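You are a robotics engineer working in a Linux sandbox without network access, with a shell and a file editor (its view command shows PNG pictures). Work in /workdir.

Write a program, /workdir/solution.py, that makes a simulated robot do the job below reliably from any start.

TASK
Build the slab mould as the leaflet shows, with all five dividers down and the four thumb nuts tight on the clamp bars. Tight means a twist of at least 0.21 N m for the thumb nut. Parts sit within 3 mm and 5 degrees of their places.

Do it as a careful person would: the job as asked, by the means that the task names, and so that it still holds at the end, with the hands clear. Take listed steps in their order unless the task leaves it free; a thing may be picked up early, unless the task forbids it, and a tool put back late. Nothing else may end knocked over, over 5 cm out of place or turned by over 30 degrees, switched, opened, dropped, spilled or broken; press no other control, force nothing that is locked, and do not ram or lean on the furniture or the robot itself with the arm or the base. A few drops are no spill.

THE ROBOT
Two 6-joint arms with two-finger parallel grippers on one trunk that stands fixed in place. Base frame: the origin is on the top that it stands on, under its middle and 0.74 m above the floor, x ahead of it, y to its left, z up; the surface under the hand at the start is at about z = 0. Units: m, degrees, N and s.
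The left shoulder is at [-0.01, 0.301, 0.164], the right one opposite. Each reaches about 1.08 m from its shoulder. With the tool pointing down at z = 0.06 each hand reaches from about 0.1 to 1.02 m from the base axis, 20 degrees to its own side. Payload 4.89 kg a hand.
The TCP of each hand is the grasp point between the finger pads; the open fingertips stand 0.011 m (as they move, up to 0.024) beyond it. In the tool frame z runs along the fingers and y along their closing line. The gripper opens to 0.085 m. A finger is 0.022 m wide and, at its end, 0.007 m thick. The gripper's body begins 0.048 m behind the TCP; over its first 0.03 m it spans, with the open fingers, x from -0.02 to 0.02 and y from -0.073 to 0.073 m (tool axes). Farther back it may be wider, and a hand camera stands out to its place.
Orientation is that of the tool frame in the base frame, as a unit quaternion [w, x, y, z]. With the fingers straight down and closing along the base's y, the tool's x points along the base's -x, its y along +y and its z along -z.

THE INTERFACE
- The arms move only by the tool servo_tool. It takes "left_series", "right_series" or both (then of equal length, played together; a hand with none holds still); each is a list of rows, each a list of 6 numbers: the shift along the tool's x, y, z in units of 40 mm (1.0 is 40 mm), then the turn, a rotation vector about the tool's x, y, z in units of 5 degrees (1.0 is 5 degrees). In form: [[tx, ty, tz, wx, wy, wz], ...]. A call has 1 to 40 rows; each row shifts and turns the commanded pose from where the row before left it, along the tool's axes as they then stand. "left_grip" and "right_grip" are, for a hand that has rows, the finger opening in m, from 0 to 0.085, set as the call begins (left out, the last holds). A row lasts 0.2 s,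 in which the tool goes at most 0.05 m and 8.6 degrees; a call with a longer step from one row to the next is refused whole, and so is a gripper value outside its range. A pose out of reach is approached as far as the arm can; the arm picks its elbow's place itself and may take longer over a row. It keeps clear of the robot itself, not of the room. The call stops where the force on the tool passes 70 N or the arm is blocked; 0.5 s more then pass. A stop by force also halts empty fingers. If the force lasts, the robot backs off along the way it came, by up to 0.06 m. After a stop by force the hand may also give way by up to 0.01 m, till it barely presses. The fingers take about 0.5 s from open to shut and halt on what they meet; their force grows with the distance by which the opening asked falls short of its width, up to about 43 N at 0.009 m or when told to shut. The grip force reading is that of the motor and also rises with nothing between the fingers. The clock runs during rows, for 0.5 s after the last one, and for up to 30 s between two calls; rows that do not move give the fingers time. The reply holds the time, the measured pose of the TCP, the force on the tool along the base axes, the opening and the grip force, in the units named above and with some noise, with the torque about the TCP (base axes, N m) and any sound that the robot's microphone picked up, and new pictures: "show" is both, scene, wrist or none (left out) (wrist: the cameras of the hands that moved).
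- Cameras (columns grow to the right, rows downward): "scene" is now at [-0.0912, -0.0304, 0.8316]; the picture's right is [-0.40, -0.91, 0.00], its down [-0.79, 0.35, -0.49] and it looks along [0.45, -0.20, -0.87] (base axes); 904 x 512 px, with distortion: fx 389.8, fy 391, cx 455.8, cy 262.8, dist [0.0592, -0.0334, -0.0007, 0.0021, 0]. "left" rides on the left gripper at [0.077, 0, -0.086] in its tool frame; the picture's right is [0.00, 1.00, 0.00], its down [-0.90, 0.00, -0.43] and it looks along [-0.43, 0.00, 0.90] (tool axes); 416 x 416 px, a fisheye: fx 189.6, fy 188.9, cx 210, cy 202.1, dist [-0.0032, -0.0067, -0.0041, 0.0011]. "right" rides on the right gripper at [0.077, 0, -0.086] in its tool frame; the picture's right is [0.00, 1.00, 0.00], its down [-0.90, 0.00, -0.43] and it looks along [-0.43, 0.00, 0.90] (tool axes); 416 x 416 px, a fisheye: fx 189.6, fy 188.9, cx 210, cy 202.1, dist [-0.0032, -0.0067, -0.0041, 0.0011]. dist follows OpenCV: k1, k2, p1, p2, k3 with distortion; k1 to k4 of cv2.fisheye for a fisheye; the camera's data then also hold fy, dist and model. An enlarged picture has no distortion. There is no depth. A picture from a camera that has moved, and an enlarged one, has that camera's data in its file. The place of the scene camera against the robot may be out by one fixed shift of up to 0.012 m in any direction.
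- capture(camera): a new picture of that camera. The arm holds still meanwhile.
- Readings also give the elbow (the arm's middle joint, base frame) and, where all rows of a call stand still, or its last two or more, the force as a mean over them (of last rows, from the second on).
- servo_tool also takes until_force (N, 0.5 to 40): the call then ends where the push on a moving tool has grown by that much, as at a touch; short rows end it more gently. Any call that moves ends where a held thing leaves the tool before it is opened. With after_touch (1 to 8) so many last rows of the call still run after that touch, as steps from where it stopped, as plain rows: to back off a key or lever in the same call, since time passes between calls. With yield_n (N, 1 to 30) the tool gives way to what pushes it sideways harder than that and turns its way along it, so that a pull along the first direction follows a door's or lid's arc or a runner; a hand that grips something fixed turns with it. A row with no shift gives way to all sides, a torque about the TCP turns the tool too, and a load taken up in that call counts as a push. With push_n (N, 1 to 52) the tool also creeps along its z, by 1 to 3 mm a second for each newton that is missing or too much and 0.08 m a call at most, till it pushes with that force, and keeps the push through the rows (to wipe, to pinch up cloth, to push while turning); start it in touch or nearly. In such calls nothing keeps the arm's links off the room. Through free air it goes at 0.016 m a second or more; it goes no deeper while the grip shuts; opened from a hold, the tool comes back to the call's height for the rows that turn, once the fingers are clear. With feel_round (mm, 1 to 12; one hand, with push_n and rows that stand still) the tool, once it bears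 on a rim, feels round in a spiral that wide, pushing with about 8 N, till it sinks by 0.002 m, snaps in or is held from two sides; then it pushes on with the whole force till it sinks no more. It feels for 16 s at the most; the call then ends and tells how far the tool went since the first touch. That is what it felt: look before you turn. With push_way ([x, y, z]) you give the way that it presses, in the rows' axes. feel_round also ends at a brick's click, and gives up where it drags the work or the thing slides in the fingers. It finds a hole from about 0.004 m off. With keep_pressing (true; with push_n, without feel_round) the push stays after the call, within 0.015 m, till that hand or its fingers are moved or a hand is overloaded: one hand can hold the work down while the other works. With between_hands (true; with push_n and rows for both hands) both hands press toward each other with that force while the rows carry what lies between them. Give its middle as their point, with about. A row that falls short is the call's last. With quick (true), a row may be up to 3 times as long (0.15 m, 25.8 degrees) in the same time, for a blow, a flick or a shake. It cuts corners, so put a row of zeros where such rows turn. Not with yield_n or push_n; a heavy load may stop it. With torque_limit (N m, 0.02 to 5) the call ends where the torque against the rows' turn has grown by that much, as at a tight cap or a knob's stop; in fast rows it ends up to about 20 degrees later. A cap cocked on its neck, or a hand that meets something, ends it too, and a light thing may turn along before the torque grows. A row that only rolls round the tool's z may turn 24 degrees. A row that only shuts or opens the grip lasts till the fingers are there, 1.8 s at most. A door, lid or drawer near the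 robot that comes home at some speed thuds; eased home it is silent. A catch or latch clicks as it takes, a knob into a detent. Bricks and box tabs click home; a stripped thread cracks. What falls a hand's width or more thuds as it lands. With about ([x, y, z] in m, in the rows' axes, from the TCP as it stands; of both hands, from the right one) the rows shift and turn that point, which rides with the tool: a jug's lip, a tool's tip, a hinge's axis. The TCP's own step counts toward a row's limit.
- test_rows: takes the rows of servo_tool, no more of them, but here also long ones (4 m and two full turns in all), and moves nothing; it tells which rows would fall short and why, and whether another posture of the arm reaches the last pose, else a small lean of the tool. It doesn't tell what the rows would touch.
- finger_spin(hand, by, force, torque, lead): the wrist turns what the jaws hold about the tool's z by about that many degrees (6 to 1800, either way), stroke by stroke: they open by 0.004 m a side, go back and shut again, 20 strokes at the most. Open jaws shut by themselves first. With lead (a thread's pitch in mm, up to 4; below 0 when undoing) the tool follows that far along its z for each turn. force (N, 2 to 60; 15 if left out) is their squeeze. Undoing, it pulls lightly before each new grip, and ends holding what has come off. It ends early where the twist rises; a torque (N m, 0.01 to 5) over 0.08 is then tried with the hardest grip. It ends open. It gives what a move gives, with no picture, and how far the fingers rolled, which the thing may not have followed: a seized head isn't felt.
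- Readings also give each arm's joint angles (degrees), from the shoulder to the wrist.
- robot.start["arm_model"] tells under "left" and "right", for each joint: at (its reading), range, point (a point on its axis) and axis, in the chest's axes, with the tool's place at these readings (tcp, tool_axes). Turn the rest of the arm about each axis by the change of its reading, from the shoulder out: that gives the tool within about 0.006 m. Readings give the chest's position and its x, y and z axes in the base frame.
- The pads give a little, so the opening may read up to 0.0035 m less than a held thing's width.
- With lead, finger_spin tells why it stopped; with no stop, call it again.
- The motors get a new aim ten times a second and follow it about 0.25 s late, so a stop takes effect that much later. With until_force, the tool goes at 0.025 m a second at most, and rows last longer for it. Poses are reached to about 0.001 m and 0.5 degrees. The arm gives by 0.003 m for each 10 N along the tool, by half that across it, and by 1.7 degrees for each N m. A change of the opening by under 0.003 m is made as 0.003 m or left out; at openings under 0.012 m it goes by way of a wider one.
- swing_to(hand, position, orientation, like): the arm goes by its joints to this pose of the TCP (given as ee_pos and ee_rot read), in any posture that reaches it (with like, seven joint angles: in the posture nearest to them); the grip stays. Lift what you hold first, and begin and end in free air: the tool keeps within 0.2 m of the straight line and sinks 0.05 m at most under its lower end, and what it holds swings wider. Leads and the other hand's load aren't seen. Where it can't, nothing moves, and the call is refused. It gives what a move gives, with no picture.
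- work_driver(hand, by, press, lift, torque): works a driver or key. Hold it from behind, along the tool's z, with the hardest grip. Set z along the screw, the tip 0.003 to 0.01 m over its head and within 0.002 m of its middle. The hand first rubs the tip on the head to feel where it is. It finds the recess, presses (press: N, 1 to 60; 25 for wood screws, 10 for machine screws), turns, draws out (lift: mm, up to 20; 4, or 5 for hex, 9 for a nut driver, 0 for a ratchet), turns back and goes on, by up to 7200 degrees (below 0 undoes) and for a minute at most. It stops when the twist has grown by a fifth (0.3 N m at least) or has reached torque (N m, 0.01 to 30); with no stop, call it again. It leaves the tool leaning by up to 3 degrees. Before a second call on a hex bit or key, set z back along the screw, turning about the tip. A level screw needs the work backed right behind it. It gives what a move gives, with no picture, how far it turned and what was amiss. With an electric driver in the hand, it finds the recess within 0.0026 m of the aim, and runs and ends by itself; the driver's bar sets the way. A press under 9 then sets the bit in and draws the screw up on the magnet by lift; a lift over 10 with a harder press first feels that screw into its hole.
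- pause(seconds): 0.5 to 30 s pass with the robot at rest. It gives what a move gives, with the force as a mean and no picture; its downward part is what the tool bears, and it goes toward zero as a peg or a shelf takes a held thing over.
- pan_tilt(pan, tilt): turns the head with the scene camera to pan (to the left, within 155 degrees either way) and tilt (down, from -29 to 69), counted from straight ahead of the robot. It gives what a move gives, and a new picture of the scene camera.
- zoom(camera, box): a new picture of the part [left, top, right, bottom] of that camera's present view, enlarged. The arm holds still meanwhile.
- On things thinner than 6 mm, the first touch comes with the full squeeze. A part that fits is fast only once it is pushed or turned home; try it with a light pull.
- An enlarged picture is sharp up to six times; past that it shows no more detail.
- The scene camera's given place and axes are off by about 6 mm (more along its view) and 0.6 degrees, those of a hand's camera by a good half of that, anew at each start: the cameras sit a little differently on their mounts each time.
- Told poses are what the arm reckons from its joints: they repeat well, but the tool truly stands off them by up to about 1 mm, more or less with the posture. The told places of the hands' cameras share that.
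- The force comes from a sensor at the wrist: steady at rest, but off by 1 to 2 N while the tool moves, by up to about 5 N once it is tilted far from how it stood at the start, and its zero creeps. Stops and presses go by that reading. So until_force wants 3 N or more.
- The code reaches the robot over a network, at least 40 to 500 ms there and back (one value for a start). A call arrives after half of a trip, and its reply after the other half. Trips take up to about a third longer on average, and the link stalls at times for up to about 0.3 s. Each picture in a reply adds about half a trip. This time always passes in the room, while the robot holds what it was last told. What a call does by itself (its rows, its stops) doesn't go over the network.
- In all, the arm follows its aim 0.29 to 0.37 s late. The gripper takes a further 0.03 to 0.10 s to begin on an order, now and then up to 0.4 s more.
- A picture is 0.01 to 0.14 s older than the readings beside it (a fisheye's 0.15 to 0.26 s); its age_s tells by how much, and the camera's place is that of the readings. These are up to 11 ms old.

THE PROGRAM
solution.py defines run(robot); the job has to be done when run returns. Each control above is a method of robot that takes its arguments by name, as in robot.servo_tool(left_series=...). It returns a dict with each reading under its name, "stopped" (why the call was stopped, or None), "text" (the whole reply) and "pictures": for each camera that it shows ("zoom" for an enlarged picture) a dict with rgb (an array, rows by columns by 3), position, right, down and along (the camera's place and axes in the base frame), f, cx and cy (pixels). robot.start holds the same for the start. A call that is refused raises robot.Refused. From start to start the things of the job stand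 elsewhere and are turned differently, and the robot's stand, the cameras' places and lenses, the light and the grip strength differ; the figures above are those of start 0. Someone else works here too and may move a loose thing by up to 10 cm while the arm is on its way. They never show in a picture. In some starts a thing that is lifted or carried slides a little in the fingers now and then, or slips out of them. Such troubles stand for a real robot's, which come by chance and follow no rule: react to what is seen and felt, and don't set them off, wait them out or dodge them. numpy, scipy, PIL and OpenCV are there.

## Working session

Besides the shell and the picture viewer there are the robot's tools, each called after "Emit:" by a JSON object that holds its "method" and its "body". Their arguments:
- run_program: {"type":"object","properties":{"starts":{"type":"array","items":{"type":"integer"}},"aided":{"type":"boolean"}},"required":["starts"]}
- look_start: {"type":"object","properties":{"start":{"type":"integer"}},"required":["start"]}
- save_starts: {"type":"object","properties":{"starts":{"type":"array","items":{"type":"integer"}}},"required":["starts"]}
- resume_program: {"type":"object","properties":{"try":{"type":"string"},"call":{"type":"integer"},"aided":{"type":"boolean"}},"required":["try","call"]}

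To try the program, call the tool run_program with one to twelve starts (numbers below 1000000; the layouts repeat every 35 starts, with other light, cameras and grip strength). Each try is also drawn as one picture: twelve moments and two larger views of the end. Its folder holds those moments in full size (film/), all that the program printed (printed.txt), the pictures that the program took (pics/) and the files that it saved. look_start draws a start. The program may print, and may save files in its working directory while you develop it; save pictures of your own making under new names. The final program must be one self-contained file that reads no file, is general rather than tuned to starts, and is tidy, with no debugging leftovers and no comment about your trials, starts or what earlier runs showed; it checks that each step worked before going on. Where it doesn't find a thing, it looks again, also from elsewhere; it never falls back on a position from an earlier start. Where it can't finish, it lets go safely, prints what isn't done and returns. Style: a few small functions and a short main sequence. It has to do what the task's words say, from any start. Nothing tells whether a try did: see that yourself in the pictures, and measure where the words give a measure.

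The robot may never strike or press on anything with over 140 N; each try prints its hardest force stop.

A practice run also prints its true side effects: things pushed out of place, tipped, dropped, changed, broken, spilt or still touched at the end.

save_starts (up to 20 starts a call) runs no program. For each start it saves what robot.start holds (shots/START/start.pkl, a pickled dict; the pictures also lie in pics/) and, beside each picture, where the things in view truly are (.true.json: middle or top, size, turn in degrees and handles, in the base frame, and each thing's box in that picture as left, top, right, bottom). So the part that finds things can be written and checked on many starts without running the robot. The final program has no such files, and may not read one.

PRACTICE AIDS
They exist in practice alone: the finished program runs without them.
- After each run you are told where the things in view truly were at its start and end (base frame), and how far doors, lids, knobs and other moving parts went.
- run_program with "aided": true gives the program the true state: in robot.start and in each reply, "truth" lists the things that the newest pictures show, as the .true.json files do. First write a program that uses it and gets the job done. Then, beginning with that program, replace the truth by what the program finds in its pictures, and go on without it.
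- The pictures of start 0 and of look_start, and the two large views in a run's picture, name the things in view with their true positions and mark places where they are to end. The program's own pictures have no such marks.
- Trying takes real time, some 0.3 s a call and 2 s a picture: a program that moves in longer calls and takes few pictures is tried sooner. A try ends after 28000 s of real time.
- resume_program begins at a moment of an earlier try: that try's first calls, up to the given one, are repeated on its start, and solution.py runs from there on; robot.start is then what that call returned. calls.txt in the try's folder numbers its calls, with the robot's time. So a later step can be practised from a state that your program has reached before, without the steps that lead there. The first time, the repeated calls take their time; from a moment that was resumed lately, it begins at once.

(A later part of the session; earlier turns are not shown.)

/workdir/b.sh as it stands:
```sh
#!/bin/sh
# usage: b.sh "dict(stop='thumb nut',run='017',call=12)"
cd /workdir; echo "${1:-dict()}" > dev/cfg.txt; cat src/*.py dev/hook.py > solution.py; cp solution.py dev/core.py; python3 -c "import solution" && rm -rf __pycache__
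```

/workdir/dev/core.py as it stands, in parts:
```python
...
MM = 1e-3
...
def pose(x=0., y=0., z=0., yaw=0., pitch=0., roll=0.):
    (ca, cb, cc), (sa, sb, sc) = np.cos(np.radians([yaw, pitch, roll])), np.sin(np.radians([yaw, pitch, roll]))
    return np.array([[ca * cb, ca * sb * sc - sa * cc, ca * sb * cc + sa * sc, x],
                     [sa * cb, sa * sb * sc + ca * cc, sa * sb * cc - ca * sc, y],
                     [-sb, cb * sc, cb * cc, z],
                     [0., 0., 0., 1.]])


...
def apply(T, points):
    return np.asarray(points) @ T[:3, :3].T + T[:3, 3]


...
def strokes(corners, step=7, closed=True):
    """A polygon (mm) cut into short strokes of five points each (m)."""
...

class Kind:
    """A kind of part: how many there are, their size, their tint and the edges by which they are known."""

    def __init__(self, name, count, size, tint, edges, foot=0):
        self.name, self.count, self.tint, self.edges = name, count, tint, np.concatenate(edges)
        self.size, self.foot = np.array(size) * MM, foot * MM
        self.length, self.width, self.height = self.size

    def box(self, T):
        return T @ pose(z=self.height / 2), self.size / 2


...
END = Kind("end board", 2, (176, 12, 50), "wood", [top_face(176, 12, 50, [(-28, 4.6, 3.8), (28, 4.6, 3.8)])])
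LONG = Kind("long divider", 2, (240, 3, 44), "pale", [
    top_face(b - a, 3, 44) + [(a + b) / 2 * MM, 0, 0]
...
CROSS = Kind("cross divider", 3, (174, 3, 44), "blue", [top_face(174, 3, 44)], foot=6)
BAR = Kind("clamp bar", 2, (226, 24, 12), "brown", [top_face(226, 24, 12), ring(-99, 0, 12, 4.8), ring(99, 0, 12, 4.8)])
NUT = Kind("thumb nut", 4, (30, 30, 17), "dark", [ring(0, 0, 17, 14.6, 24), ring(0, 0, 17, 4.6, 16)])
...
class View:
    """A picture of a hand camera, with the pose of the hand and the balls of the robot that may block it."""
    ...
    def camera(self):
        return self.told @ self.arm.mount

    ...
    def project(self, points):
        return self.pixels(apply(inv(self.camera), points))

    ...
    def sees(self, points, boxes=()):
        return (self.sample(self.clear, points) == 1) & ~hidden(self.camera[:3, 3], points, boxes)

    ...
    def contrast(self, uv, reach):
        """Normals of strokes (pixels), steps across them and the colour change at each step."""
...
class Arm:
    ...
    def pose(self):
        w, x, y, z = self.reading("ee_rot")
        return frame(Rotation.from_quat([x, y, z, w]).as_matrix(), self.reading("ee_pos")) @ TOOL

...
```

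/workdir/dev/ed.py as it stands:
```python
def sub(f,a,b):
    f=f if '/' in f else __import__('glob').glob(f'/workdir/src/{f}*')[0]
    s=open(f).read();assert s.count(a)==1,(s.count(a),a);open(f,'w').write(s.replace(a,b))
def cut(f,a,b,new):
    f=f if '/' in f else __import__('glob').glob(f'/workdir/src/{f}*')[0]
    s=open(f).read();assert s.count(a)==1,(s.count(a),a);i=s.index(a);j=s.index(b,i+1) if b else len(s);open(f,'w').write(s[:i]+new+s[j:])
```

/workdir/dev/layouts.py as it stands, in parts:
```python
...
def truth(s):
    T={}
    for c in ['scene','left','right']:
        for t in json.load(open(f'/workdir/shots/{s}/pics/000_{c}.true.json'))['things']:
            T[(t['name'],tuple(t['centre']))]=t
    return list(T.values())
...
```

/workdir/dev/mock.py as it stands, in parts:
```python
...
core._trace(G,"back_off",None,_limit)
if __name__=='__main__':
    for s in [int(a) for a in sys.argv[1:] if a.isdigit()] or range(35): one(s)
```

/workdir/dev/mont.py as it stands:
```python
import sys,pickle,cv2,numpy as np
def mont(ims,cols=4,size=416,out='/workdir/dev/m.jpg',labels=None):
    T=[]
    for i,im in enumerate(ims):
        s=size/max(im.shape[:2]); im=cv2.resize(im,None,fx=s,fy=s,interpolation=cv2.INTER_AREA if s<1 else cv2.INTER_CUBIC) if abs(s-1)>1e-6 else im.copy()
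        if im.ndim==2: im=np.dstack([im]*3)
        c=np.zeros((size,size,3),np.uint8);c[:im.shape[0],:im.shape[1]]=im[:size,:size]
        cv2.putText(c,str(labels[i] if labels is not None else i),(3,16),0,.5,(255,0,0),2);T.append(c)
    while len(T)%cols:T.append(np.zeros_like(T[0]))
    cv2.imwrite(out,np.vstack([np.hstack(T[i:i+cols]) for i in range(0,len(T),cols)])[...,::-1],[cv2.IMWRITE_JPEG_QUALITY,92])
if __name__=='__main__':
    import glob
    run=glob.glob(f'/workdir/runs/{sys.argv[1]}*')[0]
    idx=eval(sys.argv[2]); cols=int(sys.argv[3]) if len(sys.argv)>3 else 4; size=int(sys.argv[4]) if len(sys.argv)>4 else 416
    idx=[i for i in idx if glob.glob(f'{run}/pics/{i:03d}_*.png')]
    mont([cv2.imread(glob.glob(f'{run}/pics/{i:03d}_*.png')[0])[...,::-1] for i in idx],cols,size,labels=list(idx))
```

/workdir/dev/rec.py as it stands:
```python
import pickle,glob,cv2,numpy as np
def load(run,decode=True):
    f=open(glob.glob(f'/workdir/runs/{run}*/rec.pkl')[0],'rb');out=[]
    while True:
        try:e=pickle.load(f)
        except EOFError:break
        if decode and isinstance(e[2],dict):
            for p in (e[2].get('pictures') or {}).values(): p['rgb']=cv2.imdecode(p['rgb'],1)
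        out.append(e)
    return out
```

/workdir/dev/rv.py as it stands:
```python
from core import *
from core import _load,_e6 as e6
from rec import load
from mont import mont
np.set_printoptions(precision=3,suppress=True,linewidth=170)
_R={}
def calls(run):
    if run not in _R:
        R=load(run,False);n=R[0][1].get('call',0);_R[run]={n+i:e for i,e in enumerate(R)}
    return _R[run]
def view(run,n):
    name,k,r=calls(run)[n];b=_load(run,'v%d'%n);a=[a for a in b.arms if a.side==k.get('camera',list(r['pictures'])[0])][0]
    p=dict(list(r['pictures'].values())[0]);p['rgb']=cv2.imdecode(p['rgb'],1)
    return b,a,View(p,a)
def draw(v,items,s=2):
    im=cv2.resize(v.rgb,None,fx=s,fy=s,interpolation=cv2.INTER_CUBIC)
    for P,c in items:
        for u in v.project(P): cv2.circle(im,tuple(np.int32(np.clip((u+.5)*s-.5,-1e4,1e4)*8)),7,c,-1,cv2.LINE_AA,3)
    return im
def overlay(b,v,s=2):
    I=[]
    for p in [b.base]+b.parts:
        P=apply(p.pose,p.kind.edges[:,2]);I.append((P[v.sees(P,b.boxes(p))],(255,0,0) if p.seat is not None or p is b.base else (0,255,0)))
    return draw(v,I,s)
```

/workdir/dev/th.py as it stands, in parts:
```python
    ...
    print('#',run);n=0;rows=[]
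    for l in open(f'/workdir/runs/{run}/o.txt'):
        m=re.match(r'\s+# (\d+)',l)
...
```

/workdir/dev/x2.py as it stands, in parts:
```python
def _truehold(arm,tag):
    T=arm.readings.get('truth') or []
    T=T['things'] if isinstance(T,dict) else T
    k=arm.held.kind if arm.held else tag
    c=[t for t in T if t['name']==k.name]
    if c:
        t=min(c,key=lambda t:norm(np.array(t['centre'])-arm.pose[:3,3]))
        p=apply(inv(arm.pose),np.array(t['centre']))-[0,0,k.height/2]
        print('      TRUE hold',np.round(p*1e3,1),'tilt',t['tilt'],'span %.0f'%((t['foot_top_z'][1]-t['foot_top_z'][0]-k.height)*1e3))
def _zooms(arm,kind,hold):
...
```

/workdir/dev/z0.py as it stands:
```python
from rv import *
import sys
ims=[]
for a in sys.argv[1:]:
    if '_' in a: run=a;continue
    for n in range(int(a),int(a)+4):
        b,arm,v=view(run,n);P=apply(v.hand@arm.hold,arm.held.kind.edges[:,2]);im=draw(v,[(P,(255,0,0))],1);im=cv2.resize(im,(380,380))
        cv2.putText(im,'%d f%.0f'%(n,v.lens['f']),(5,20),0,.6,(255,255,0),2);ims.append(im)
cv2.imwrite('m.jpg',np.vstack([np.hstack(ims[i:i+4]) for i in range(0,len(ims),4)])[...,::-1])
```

View /workdir/dev/m.jpg

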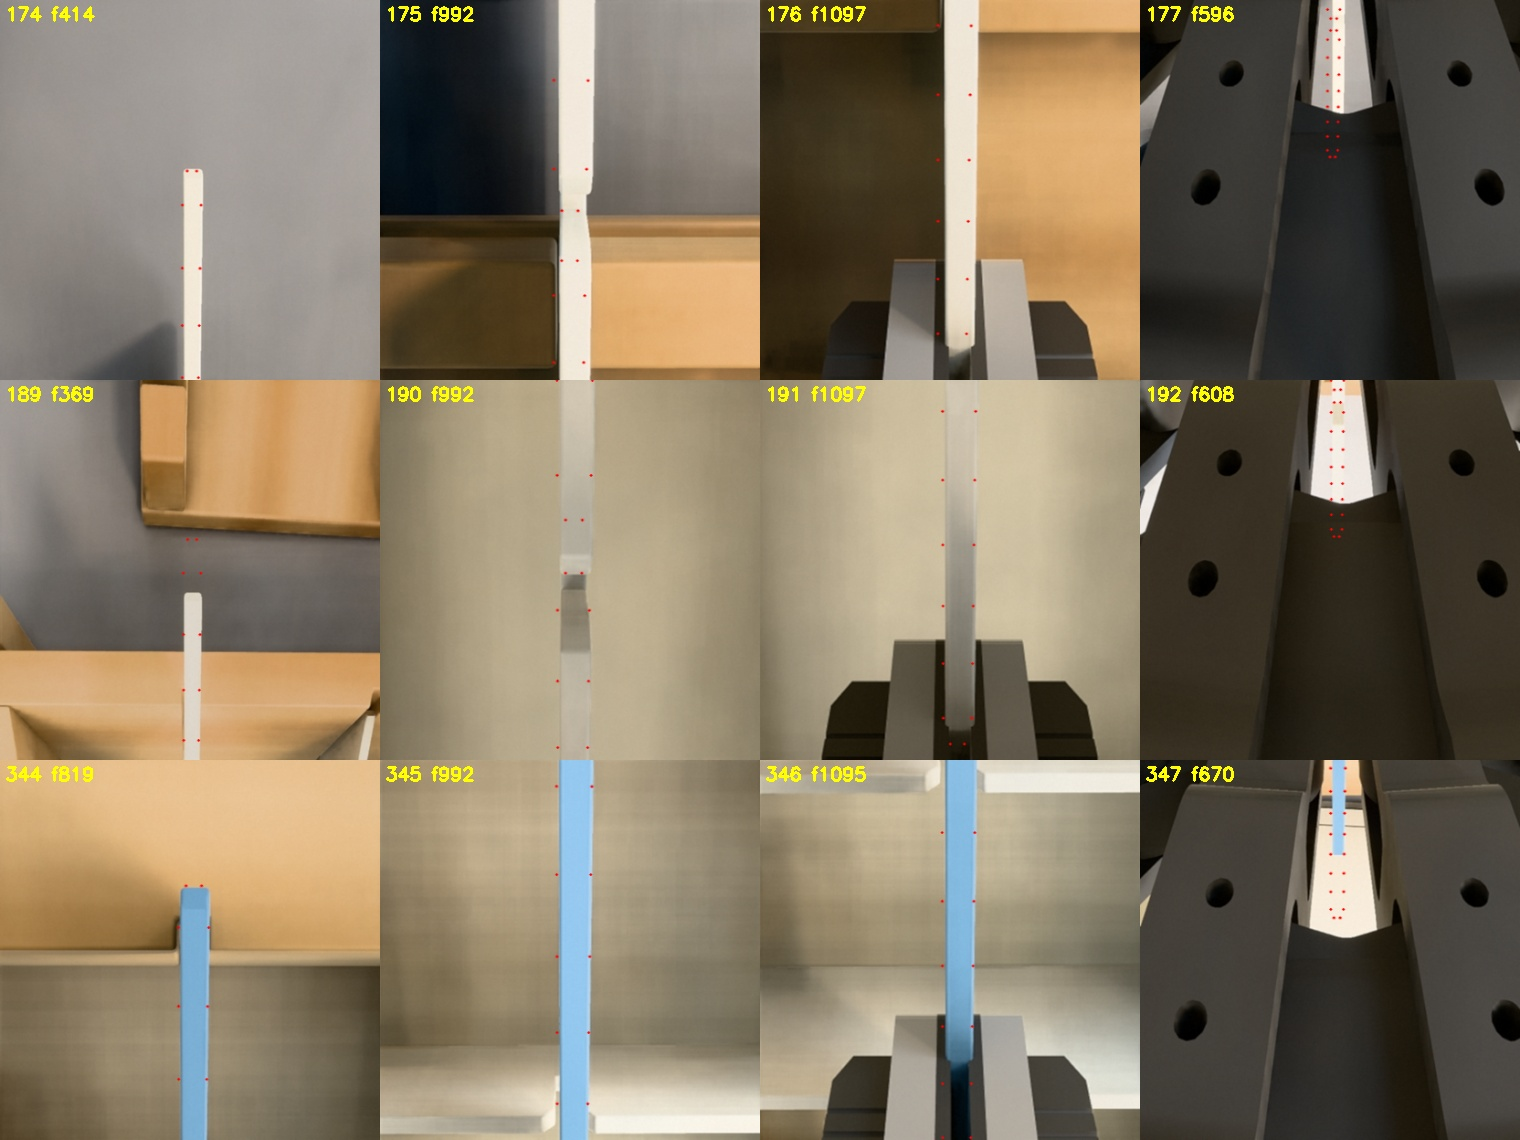

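```bash
cd /workdir; cat > dev/en.py <<'E'
import sys,glob,re
for pat in sys.argv[1:]:
  for d in sorted(glob.glob(f'/workdir/runs/{pat}*')):
    out=[]
    for l in open(d+'/o.txt'):
        if l.startswith('> build_in'): out.append(l.split()[9][:2])
        elif out and re.match(r'\s+# \d+ t\d+ [LR] 20 \[',l) and float(l.split()[7])<150: out[-1]+='w'
        elif 'feel_round' in l: out[-1]+='F'
    print(d.split('/')[-1],*out)
E
python3 dev/en.py 024 025 026; cd dev; python3 - <<'E'
from ed import *
cut('10','LONG = Kind','BAR = Kind','''LONG = Kind("long divider", 2, (240, 3, 44), "pale", divider_top(240, (-58.5, 0, 58.5)), foot=6)
CROSS = Kind("cross divider", 3, (174, 3, 44), "blue", divider_top(174), foot=6)
''')
sub('10','class Kind:','''def divider_top(length, slots=()):
    """The upper edge of a divider, whose corners are chamfered."""
    stops = [2 - length / 2, *(x + side for x in slots for side in (-4.3, 4.3)), length / 2 - 2]
    return ([strokes([(a, y, 44), (b, y, 44)], closed=False) for a, b in zip(stops[::2], stops[1::2]) for y in (-1.5, 1.5)]
            + [strokes([(x, -1.5, 42), (x, 1.5, 42)], 1.5, closed=False) for x in (-length / 2, length / 2)])


class Kind:''')
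E
cd ..; ./b.sh; cd dev; cat > z1.py <<'E'
from rv import *
import sys,re,time
def cases(run):
    ns=[int(l.split()[1]) for l in open(f'/workdir/runs/{run}/o.txt') if re.match(r'\s+# \d+ zoom',l)][::4]
    for n in ns:
        b,arm,v=view(run,n-1);Z=[]
        for i in range(4):
            p=dict(calls(run)[n+i][2]['pictures']['zoom']);p['rgb']=cv2.imdecode(p['rgb'],1);Z.append(View(p,arm))
        T=calls(run)[n-1][2]['truth'];T=T['things'] if isinstance(T,dict) else T;k=arm.held.kind
        t=min([t for t in T if t['name']==k.name],key=lambda t:norm(np.array(t['centre'])-v.hand[:3,3]))
        yield n,arm,v,Z,(apply(inv(v.hand),np.array(t['centre']))-[0,0,k.height/2])*1e3,(t['foot_top_z'][1]-t['foot_top_z'][0]-k.height)*1e3
if __name__=='__main__':
  for run in sys.argv[1:]:
    for n,arm,v,Z,p,span in cases(run):
        k=arm.held.kind;T=v.hand@pose(p[0]*MM,.0005,-.047)
        out=[]
        for z in Z[:3]:
            xs=np.arange(-.118,-.012,.002);xs=xs[(abs(xs)<k.length/2-.003)&((abs(xs+.0585)>.006)|(k is CROSS))]
            E=np.array([[[(x+d,y,.044) for d in np.linspace(-.001,.001,5)] for y in(-.0015,.0015)] for x in xs]);E=E[z.sees(apply(T,E[:,0,2]))&z.sees(apply(T,E[:,1,2]))]
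            if not len(E): continue
            uv=z.project(apply(T,E.reshape(-1,5,3)));nrm,st,ch=z.contrast(uv,11*z.lens['f']/1000)
            i=ch[:,1:-1].argmax(1)+1;r=np.arange(len(i));a,b,c=ch[r,i-1],ch[r,i],ch[r,i+1];s=st[i]+.25*(a-c)/(a-2*b+c-1e-9)
            u=(uv[:,2]+nrm*s[:,None])[:,0].reshape(-1,2);u0=uv[:,2,0].reshape(-1,2)
            dz=-47-(np.diff(u0)[:,0]/np.diff(u)[:,0]-1)*89
            out.append('x%4.0f z%.1f±%.1f'%(E[:,0,2,0].mean()*1e3,np.median(dz),np.subtract(*np.percentile(dz,[75,25]))))
        print(run[4:],n,k.name[:5],'true',p[[0,2]].round(1),'span%.0f'%span,*out,sep='  ')
E
python3 z1.py 026_start2 026_start5 026_start27
```

```text
024_start11 si si en en lo lo cr
024_start12 si si en
024_start2 si si en en en en en lo lo lo cr cr cr cl cl
024_start4 si si en en en en en lo lo lo lo lo lo lo lo lo lo
025_start12 si
025_start13 si si en en lo lo lo
025_start2 si si en en lo lo lo cr cr cr cr cl cl
025_start5 si
025_start8 si
026_start12 si si
026_start2 si si en en lo lo lo cr cr cr cl cl th th th th
026_start27 si si en en lo lo cr cr cr cl cl th th th th
026_start5 si si en en en lo lo cr cr cr cl cl th th th th
start2  140  long   true  [  0.9 -47.2]  span0  x-105 z-45.2±0.3  x -62 z-43.7±0.2  x -35 z-43.9±0.3
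start2  151  long   true  [  0.9 -46.6]  span2  x-105 z-43.1±2.1  x -62 z-54.8±4.9  x -35 z-48.5±7.4
start2  174  long   true  [  0.5 -47.4]  span0  x-105 z-45.8±0.6  x -61 z-44.3±0.3  x -34 z-44.1±0.7
start2  189  long   true  [ -0.4 -46.8]  span2  x-106 z-42.9±1.3  x -61 z-52.2±3.4  x -34 z-56.6±9.4
start2  217  long   true  [  0.6 -46.6]  span1  x-105 z-44.0±1.6  x -62 z-43.5±0.6  x -34 z-43.9±0.4
start2  228  long   true  [ -0.8 -46.2]  span1  x-105 z-43.0±1.3  x -61 z-52.2±4.9  x -34 z-49.1±9.8
start2  254  cross  true  [ -2.1 -47.1]  span0  x -74 z-49.1±6.1  x -58 z-43.4±2.9  x -32 z-44.5±0.7
start2  267  cross  true  [ -1.3 -46.3]  span2  x -74 z-45.3±5.1  x -59 z-44.9±1.3  x -32 z-45.7±0.3
start2  293  cross  true  [ -0.2 -46.4]  span0  x -74 z-47.3±4.7  x -60 z-44.0±3.1  x -34 z-43.5±0.6
start2  306  cross  true  [ -0.2 -46.5]  span1  x -74 z-43.6±1.6  x -60 z-45.2±4.3  x -34 z-44.6±1.1
start2  329  cross  true  [  0.3 -46.6]  span0  x -74 z-48.6±1.0  x -60 z-44.5±3.5  x -34 z-43.6±0.9
start2  344  cross  true  [ -0.6 -55.8]  span7  x -73 z-54.5±4.4  x -60 z-51.6±6.2  x -34 z-52.5±6.9
start5  253  long   true  [  0.4 -46.8]  span0  x-106 z-26.2±5.5  x -61 z-25.1±0.1  x -35 z-25.3±0.4
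start5  264  long   true  [  0.2 -46.8]  span2  x-105 z-25.7±6.3  x -61 z-27.9±0.8  x -33 z-28.6±0.7
start5  290  long   true  [  1.1 -46.9]  span0  x-106 z-27.1±6.1  x -62 z-25.5±3.2  x -35 z-25.5±0.3
start5  301  long   true  [  1.3 -47.3]  span0  x-105 z-25.9±6.5  x -62 z-28.3±0.7  x -35 z-28.7±0.7
start5  327  cross  true  [  0.2 -47.7]  span0  x -74 z-26.3±0.5  x -60 z-26.1±0.4  x -33 z-26.4±3.0
start5  340  cross  true  [  0.2 -47.7]  span0  x -74 z-26.3±10.4  x -60 z-26.5±19.9  x -33 z-46.0±12.2
start5  363  cross  true  [  0.4 -47.3]  span0  x -74 z-25.2±0.5  x -61 z-25.0±1.5  x -35 z-25.3±0.5
start5  374  cross  true  [  0.  -46.8]  span1  x -74 z-25.9±0.1  x -60 z-25.8±0.5  x -33 z-45.2±18.1
start5  397  cross  true  [ -0.5 -47.9]  span0  x -74 z-26.1±1.7  x -60 z-26.0±0.7  x -33 z-26.1±2.2
start5  408  cross  true  [ -0.5 -47.8]  span0  x -74 z-26.3±0.3  x -60 z-26.3±0.6  x -33 z-45.7±24.8
start27  166  long   true  [ -0.5 -47. ]  span0  x-106 z-42.7±1.3  x -61 z-43.5±0.5  x -33 z-43.4±0.4
start27  179  long   true  [ -0.3 -47. ]  span1  x-105 z-43.8±1.1  x -61 z-50.6±4.6  x -33 z-55.5±4.5
start27  202  long   true  [  0.6 -47.6]  span0  x-106 z-44.2±0.7  x -61 z-44.2±1.0  x -35 z-43.3±1.0
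start27  215  long   true  [  1.2 -47.5]  span0  x-105 z-44.8±2.5  x -62 z-50.9±2.7  x -35 z-56.0±3.6
start27  238  cross  true  [ -0.5 -47.5]  span0  x -73 z-44.3±0.7  x -60 z-44.5±0.5  x -33 z-44.1±0.3
start27  249  cross  true  [  0.2 -47.2]  span1  x -74 z-46.6±0.8  x -60 z-46.4±0.8  x -35 z-48.1±2.2
start27  272  cross  true  [ -0.5 -46.9]  span0  x -73 z-43.9±0.4  x -60 z-43.7±0.5  x -33 z-43.4±0.5
start27  285  cross  true  [ -0.5 -46.4]  span0  x -73 z-45.7±3.6  x -60 z-45.7±0.7  x -33 z-45.8±1.8
start27  311  cross  true  [ -0.5 -46.9]  span0  x -73 z-43.8±0.9  x -60 z-43.7±0.4  x -33 z-43.4±0.4
start27  322  cross  true  [ -0.5 -46.7]  span0  x -73 z-44.8±0.8  x -60 z-45.4±0.9  x -33 z-46.6±2.0
```

```bash
cd /workdir/dev; python3 - <<'E'
from layouts import truth
import collections
D=collections.defaultdict(lambda:collections.defaultdict(list))
for s in range(35):
    for t in truth(s):
        if s not in D[t['name']][tuple(t['size'])]: D[t['name']][tuple(t['size'])].append(s)
for n,d in D.items(): print(n,{k:(v if len(v)<20 else len(v)) for k,v in d.items()})
E
grep -h "grip=0.0 \[" ../runs/026_start5/o.txt | awk '{printf $NF" "}'; ls ../shots | sort -n | tr '\n' ' '; python3 z0.py 026_start5 253 264 340
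```

```text
slab mould base {(0.3, 0.232, 0.092): 35}
side board {(0.286, 0.026, 0.05): 35}
end board {(0.176, 0.012, 0.05): 35}
clamp bar {(0.226, 0.024, 0.012): 35}
long divider {(0.24, 0.003, 0.044): 35}
cross divider {(0.174, 0.003, 0.044): 35}
thumb nut {(0.03, 0.03, 0.017): 35}
corner post {(0.02, 0.02, 0.126): [32]}
w26.0 w0.0 w30.0 w26.0 w26.0 w0.0 w26.0 w26.0 w26.0 w12.0 w0.0 w12.0 w0.0 w2.8 w0.0 w2.8 w0.0 w2.8 w0.0 w2.8 w0.0 w2.8 w0.0 w24.0 w0.0 w24.0 w0.0 w30.0 w0.0 w30.0 w29.2 w0.0 w30.0 w0.0 w28.0 w29.6 w0.0 0 1 2 3 4 5 6 7 8 9 10 11 12 13 14 15 16 17 18 19 20 21 22 23 24 25 26 27 28 29 30 31 32 33 34 
```

View /workdir/dev/m.jpg

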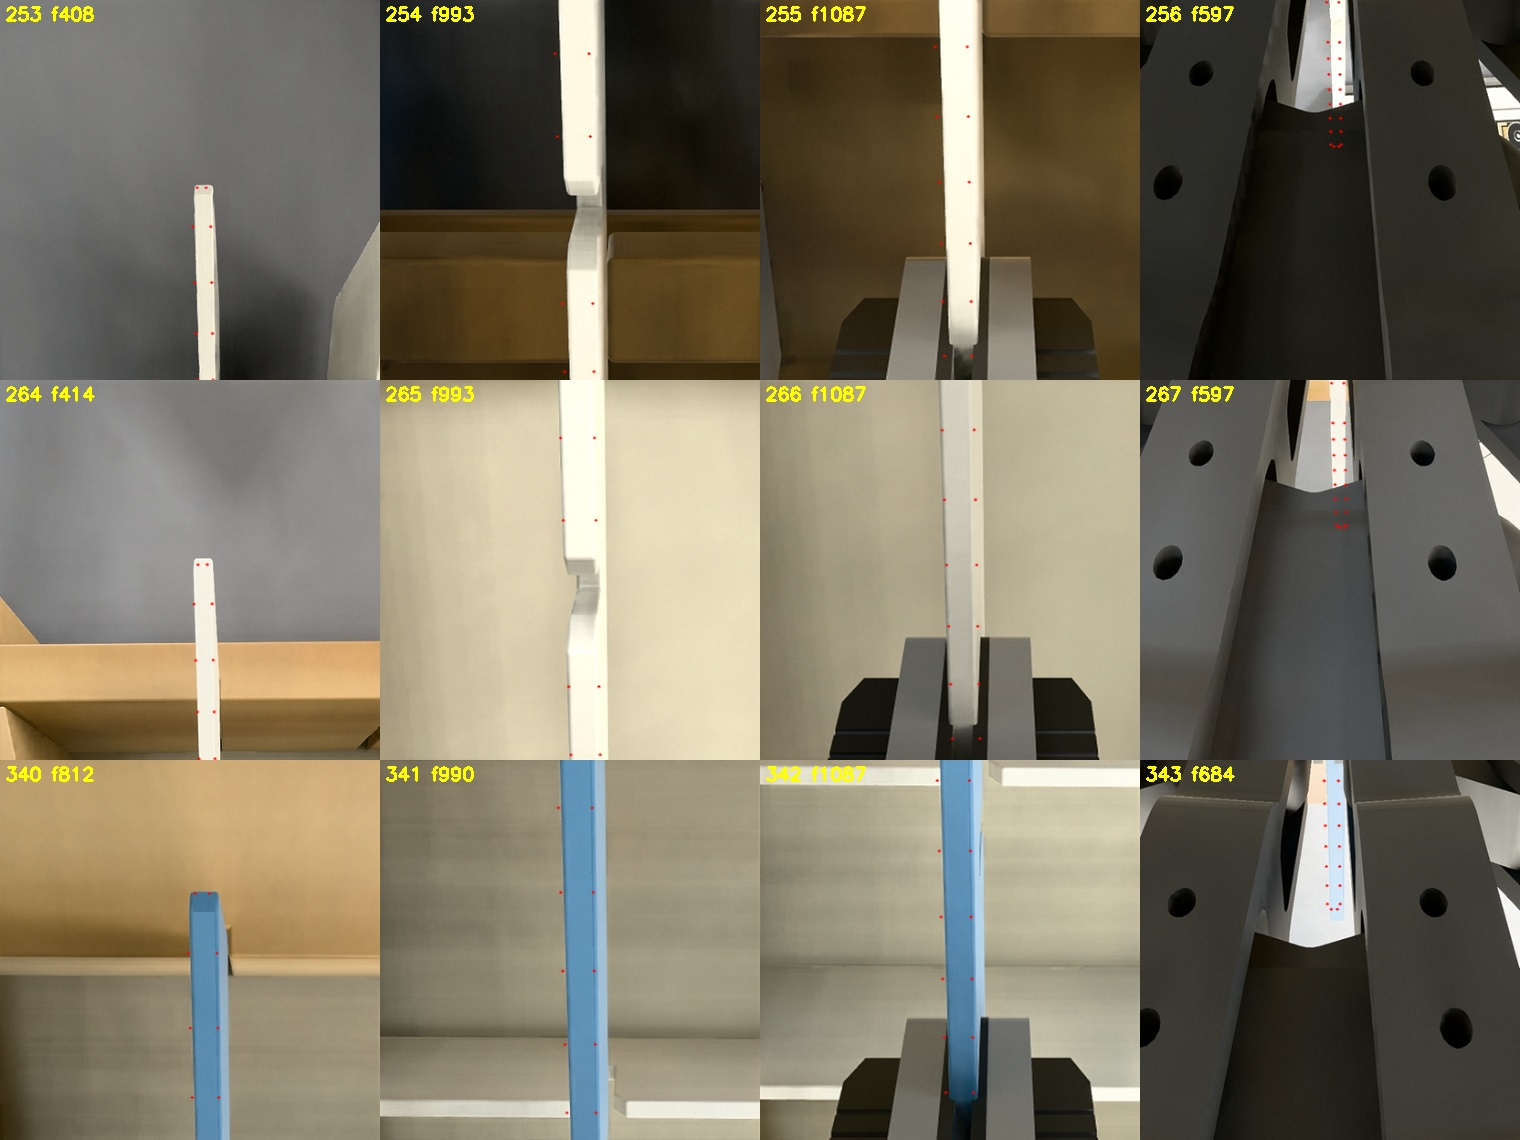

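```bash
cd /workdir/dev; cat > z2.py <<'E'
from z1 import *
def stripe_end(view, T, way):
    """The point near T's origin at which a thin stripe along its x axis ends, going one way (+1 or -1) along it."""
    steps = way * np.arange(-.014, .014, .0001)
    points = apply(T, np.stack(np.broadcast_arrays(steps[:, None], np.array([-3.8, -.5, 0, .5, 3.8]) * MM, 0), -1))
    colour = cv2.remap(view.image, np.float32(view.project(points)), None, cv2.INTER_LINEAR, borderMode=cv2.BORDER_REPLICATE)
    contrast = norm(colour[:, ::4] - colour[:, 1:4].mean(1, keepdims=True), axis=2).min(1)
    mean = np.convolve(contrast, np.ones(8) / 8, "valid")
    drop = (mean[:-8] - mean[8:]) / (mean[:-8] + 25)
    return points[drop.argmax() + 7:, 2][:2].mean(0), drop.max()
if __name__=='__main__':
  for run in sys.argv[1:]:
    for n,arm,v,Z,p,span in cases(run):
        k=arm.held.kind;H=v.hand;eye=apply(inv(H),v.camera[:3,3])
        e,s=stripe_end(Z[0],H@pose(-k.length/2,.0004,-.005),-1);q,s2=stripe_end(Z[2],H@pose(-.015,.0004,-.003),1)
        f,s3=stripe_end(Z[3],H@pose(.08,.0004,-.005)@np.diag([3,1,1,1]),1)
        e,q,f=apply(inv(H),e),apply(inv(H),q),apply(inv(H),f)
        top=(eye+(q-eye)*(-.011-eye[0])/(q-eye)[0])[2];x=(eye+(e-eye)*(top-.002-eye[2])/(e-eye)[2])[0]+k.length/2
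        far=(eye+(f-eye)*(x+.085-eye[0])/(f-eye)[0])[2]
        print(run[4:],n,k.name[:5],'true',p[[0,2]].round(1),'span%.0f'%span,'x%.1f z%.1f  s%.2f %.2f'%(x*1e3,top*1e3-44,s,s2),'far %.1f %.2f'%(far*1e3-44,s3) if k is CROSS else '',sep='  ')
E
python3 z2.py 026_start2 026_start5 026_start27
```

```text
start2  140  long   true  [  0.9 -47.2]  span0  x-7.5 z-62.9  s0.80 0.41  
start2  151  long   true  [  0.9 -46.6]  span2  x-7.7 z-62.9  s0.83 0.40  
start2  174  long   true  [  0.5 -47.4]  span0  x-8.4 z-62.9  s0.72 0.46  
start2  189  long   true  [ -0.4 -46.8]  span2  x-8.5 z-62.9  s0.83 0.44  
start2  217  long   true  [  0.6 -46.6]  span1  x1.3 z-44.8  s0.69 0.43  
start2  228  long   true  [ -0.8 -46.2]  span1  x-8.1 z-62.7  s0.83 0.43  
start2  254  cross  true  [ -2.1 -47.1]  span0  x-4.5 z-62.7  s0.63 0.39  far -45.4 0.59
start2  267  cross  true  [ -1.3 -46.3]  span2  x-4.5 z-62.3  s0.78 0.17  far -38.7 0.51
start2  293  cross  true  [ -0.2 -46.4]  span0  x-2.3 z-62.5  s0.63 0.38  far -44.9 0.57
start2  306  cross  true  [ -0.2 -46.5]  span1  x-2.3 z-62.3  s0.80 0.17  far -45.0 0.61
start2  329  cross  true  [  0.3 -46.6]  span0  x-2.0 z-62.5  s0.58 0.35  far -45.0 0.60
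start2  344  cross  true  [ -0.6 -55.8]  span7  x-0.9 z-62.3  s0.76 0.18  far -58.8 0.63
start5  253  long   true  [  0.4 -46.8]  span0  x-0.1 z-46.4  s0.82 0.41  
start5  264  long   true  [  0.2 -46.8]  span2  x0.5 z-45.2  s0.78 0.29  
start5  290  long   true  [  1.1 -46.9]  span0  x1.6 z-45.4  s0.79 0.37  
start5  301  long   true  [  1.3 -47.3]  span0  x1.8 z-45.2  s0.81 0.26  
start5  327  cross  true  [  0.2 -47.7]  span0  x-1.9 z-62.4  s0.67 0.18  far -44.6 0.59
start5  340  cross  true  [  0.2 -47.7]  span0  x-1.7 z-61.8  s0.71 0.28  far -39.7 0.51
start5  363  cross  true  [  0.4 -47.3]  span0  x-1.9 z-62.2  s0.67 0.29  far -44.1 0.83
start5  374  cross  true  [  0.  -46.8]  span1  x-1.8 z-61.8  s0.68 0.19  far -39.8 0.53
start5  397  cross  true  [ -0.5 -47.9]  span0  x-2.0 z-62.0  s0.70 0.37  far -45.0 0.61
start5  408  cross  true  [ -0.5 -47.8]  span0  x-1.9 z-61.8  s0.72 0.18  far -39.6 0.54
start27  166  long   true  [ -0.5 -47. ]  span0  x0.6 z-45.7  s0.83 0.43  
start27  179  long   true  [ -0.3 -47. ]  span1  x0.5 z-45.9  s0.76 0.35  
start27  202  long   true  [  0.6 -47.6]  span0  x-6.5 z-63.8  s0.77 0.47  
start27  215  long   true  [  1.2 -47.5]  span0  x2.0 z-46.6  s0.75 0.33  
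start27  238  cross  true  [ -0.5 -47.5]  span0  x-1.6 z-63.8  s0.62 0.44  far -45.3 0.65
start27  249  cross  true  [  0.2 -47.2]  span1  x-1.4 z-63.6  s0.78 0.34  far -45.2 0.47
start27  272  cross  true  [ -0.5 -46.9]  span0  x-1.8 z-63.8  s0.63 0.45  far -45.2 0.66
start27  285  cross  true  [ -0.5 -46.4]  span0  x-1.7 z-63.6  s0.78 0.27  far -45.3 0.71
start27  311  cross  true  [ -0.5 -46.9]  span0  x-2.0 z-63.8  s0.62 0.43  far -45.2 0.76
start27  322  cross  true  [ -0.5 -46.7]  span0  x-2.0 z-63.6  s0.78 0.24  far -45.1 0.51
```

```bash
cd /workdir/dev; cat > z3.py <<'E'
from z1 import *
ims=[]
for run in sys.argv[1:]:
    row=[]
    for n,arm,v,Z,p,span in cases(run):
        u=int(Z[2].project(apply(v.hand,(-.011,0,-.003)))[0]);row.append(Z[2].rgb[230:416,u-40:u+40])
    ims.append(np.hstack((row+row)[:12]))
cv2.imwrite('m.jpg',cv2.resize(np.vstack(ims),None,fx=1.5,fy=1.5)[...,::-1])
E
python3 z3.py 026_start2 026_start5 026_start27
```

```text
(no output)
```

View /workdir/dev/m.jpg

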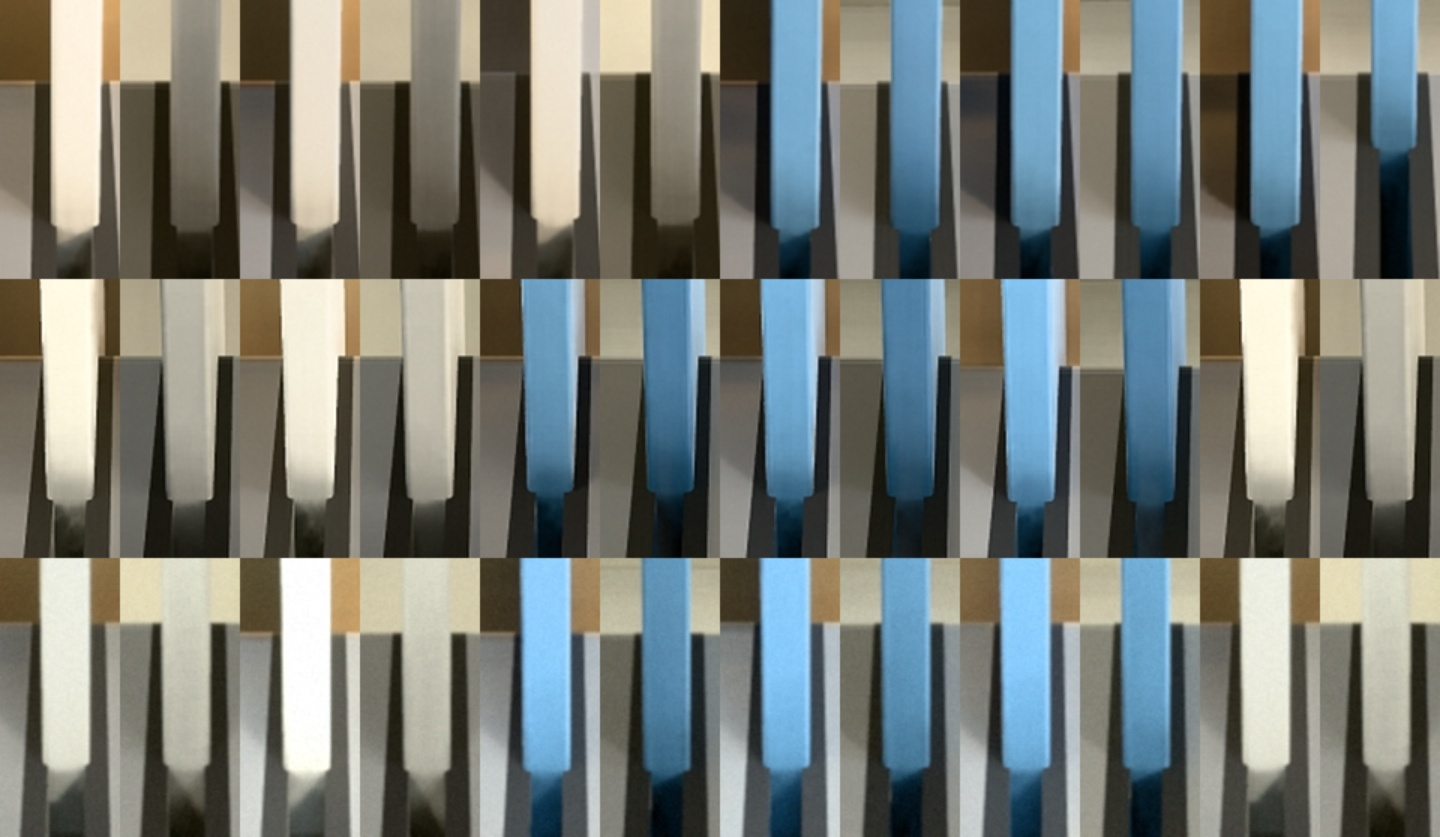

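```bash
cd /workdir/dev; cat > z2.py <<'E'
from z1 import *
def stripe_end(view, start, end, flanked):
    """The point between start and end at which a divider's upper edge fades."""
    points = np.linspace(start, end, 300)
    aside = view.hand[:3, 1] * np.array([-3.8, -1.2, -.6, 0, .6, 1.2, 3.8])[:, None] * MM
    colour = cv2.remap(view.image, np.float32(view.project(points[:, None] + aside)), None, cv2.INTER_LINEAR, borderMode=cv2.BORDER_REPLICATE)
    contrast = norm(flanked * colour[:, ::6] - colour[:, 1:6].mean(1, keepdims=True), axis=2).min(1)
    mean = np.convolve(contrast, np.ones(8) / 8, "valid")
    drop = (mean[:-9] - mean[9:]) / (mean[:-9] + 25)
    return points[drop.argmax() + 8], drop.max(), np.delete(drop,np.arange(max(0,drop.argmax()-25),min(len(drop),drop.argmax()+25))).max()
if __name__=='__main__':
  for run in sys.argv[1:]:
    for n,arm,v,Z,p,span in cases(run):
        k=arm.held.kind;H=v.hand;eye=apply(inv(H),v.camera[:3,3]);y=.0005
        e,s,t=stripe_end(Z[0],*apply(H,[(-k.length/2+d,y,-.005) for d in(.014,-.014)]),True);q,s2,t2=stripe_end(Z[2],*apply(H,[(-.011,y,z) for z in(-.018,.004)]),False)
        e,q=apply(inv(H),e),apply(inv(H),q)
        top=q[2];x=(eye+(e-eye)*(top-.002-eye[2])/(e-eye)[2])[0]+k.length/2
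        print(run[4:],n,k.name[:5],'true',p[[0,2]].round(1),'x%.1f z%.1f  s%.2f/%.2f %.2f/%.2f'%(x*1e3,top*1e3-44,s,t,s2,t2),sep='  ')
E
python3 z2.py 026_start2 026_start5 026_start27
```

```text
start2  140  long   true  [  0.9 -47.2]  x2.0 z-44.5  s0.81/0.04 0.17/0.11
start2  151  long   true  [  0.9 -46.6]  x1.9 z-44.6  s0.83/0.19 0.22/0.06
start2  174  long   true  [  0.5 -47.4]  x1.5 z-44.2  s0.72/0.05 0.17/0.10
start2  189  long   true  [ -0.4 -46.8]  x1.1 z-44.8  s0.83/0.17 0.23/0.06
start2  217  long   true  [  0.6 -46.6]  x2.4 z-42.9  s0.69/0.04 0.17/0.10
start2  228  long   true  [ -0.8 -46.2]  x1.5 z-44.3  s0.83/0.15 0.23/0.06
start2  254  cross  true  [ -2.1 -47.1]  x-1.3 z-44.4  s0.64/0.06 0.18/0.08
start2  267  cross  true  [ -1.3 -46.3]  x-1.3 z-44.6  s0.79/0.26 0.12/0.06
start2  293  cross  true  [ -0.2 -46.4]  x0.6 z-43.8  s0.64/0.05 0.21/0.06
start2  306  cross  true  [ -0.2 -46.5]  x0.7 z-43.6  s0.81/0.07 0.14/0.06
start2  329  cross  true  [  0.3 -46.6]  x0.8 z-43.9  s0.59/0.07 0.22/0.06
start2  344  cross  true  [ -0.6 -55.8]  x0.5 z-52.4  s0.76/0.13 0.15/0.09
start5  253  long   true  [  0.4 -46.8]  x0.9 z-44.4  s0.83/0.08 0.20/0.11
start5  264  long   true  [  0.2 -46.8]  x0.9 z-44.4  s0.78/0.19 0.24/0.08
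start5  290  long   true  [  1.1 -46.9]  x2.1 z-44.6  s0.80/0.05 0.20/0.10
start5  301  long   true  [  1.3 -47.3]  x2.1 z-44.5  s0.81/0.32 0.24/0.09
start5  327  cross  true  [  0.2 -47.7]  x0.5 z-45.4  s0.70/0.07 0.21/0.06
start5  340  cross  true  [  0.2 -47.7]  x0.5 z-45.3  s0.74/0.07 0.19/0.05
start5  363  cross  true  [  0.4 -47.3]  x0.4 z-44.8  s0.69/0.11 0.19/0.07
start5  374  cross  true  [  0.  -46.8]  x0.5 z-44.8  s0.71/0.12 0.19/0.05
start5  397  cross  true  [ -0.5 -47.9]  x0.3 z-45.4  s0.72/0.07 0.15/0.07
start5  408  cross  true  [ -0.5 -47.8]  x0.4 z-45.3  s0.73/0.11 0.15/0.05
start27  166  long   true  [ -0.5 -47. ]  x0.8 z-45.4  s0.81/0.06 0.15/0.10
start27  179  long   true  [ -0.3 -47. ]  x0.8 z-45.5  s0.74/0.59 0.15/0.13
start27  202  long   true  [  0.6 -47.6]  x2.3 z-46.1  s0.75/0.04 0.16/0.08
start27  215  long   true  [  1.2 -47.5]  x2.3 z-46.1  s0.73/0.55 0.16/0.11
start27  238  cross  true  [ -0.5 -47.5]  x0.9 z-46.1  s0.61/0.09 0.19/0.07
start27  249  cross  true  [  0.2 -47.2]  x1.0 z-46.0  s0.76/0.06 0.22/0.07
start27  272  cross  true  [ -0.5 -46.9]  x0.8 z-45.4  s0.61/0.08 0.18/0.06
start27  285  cross  true  [ -0.5 -46.4]  x0.9 z-45.3  s0.76/0.14 0.22/0.08
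start27  311  cross  true  [ -0.5 -46.9]  x0.6 z-45.3  s0.60/0.09 0.18/0.06
start27  322  cross  true  [ -0.5 -46.7]  x0.7 z-45.3  s0.76/0.28 0.23/0.08
```

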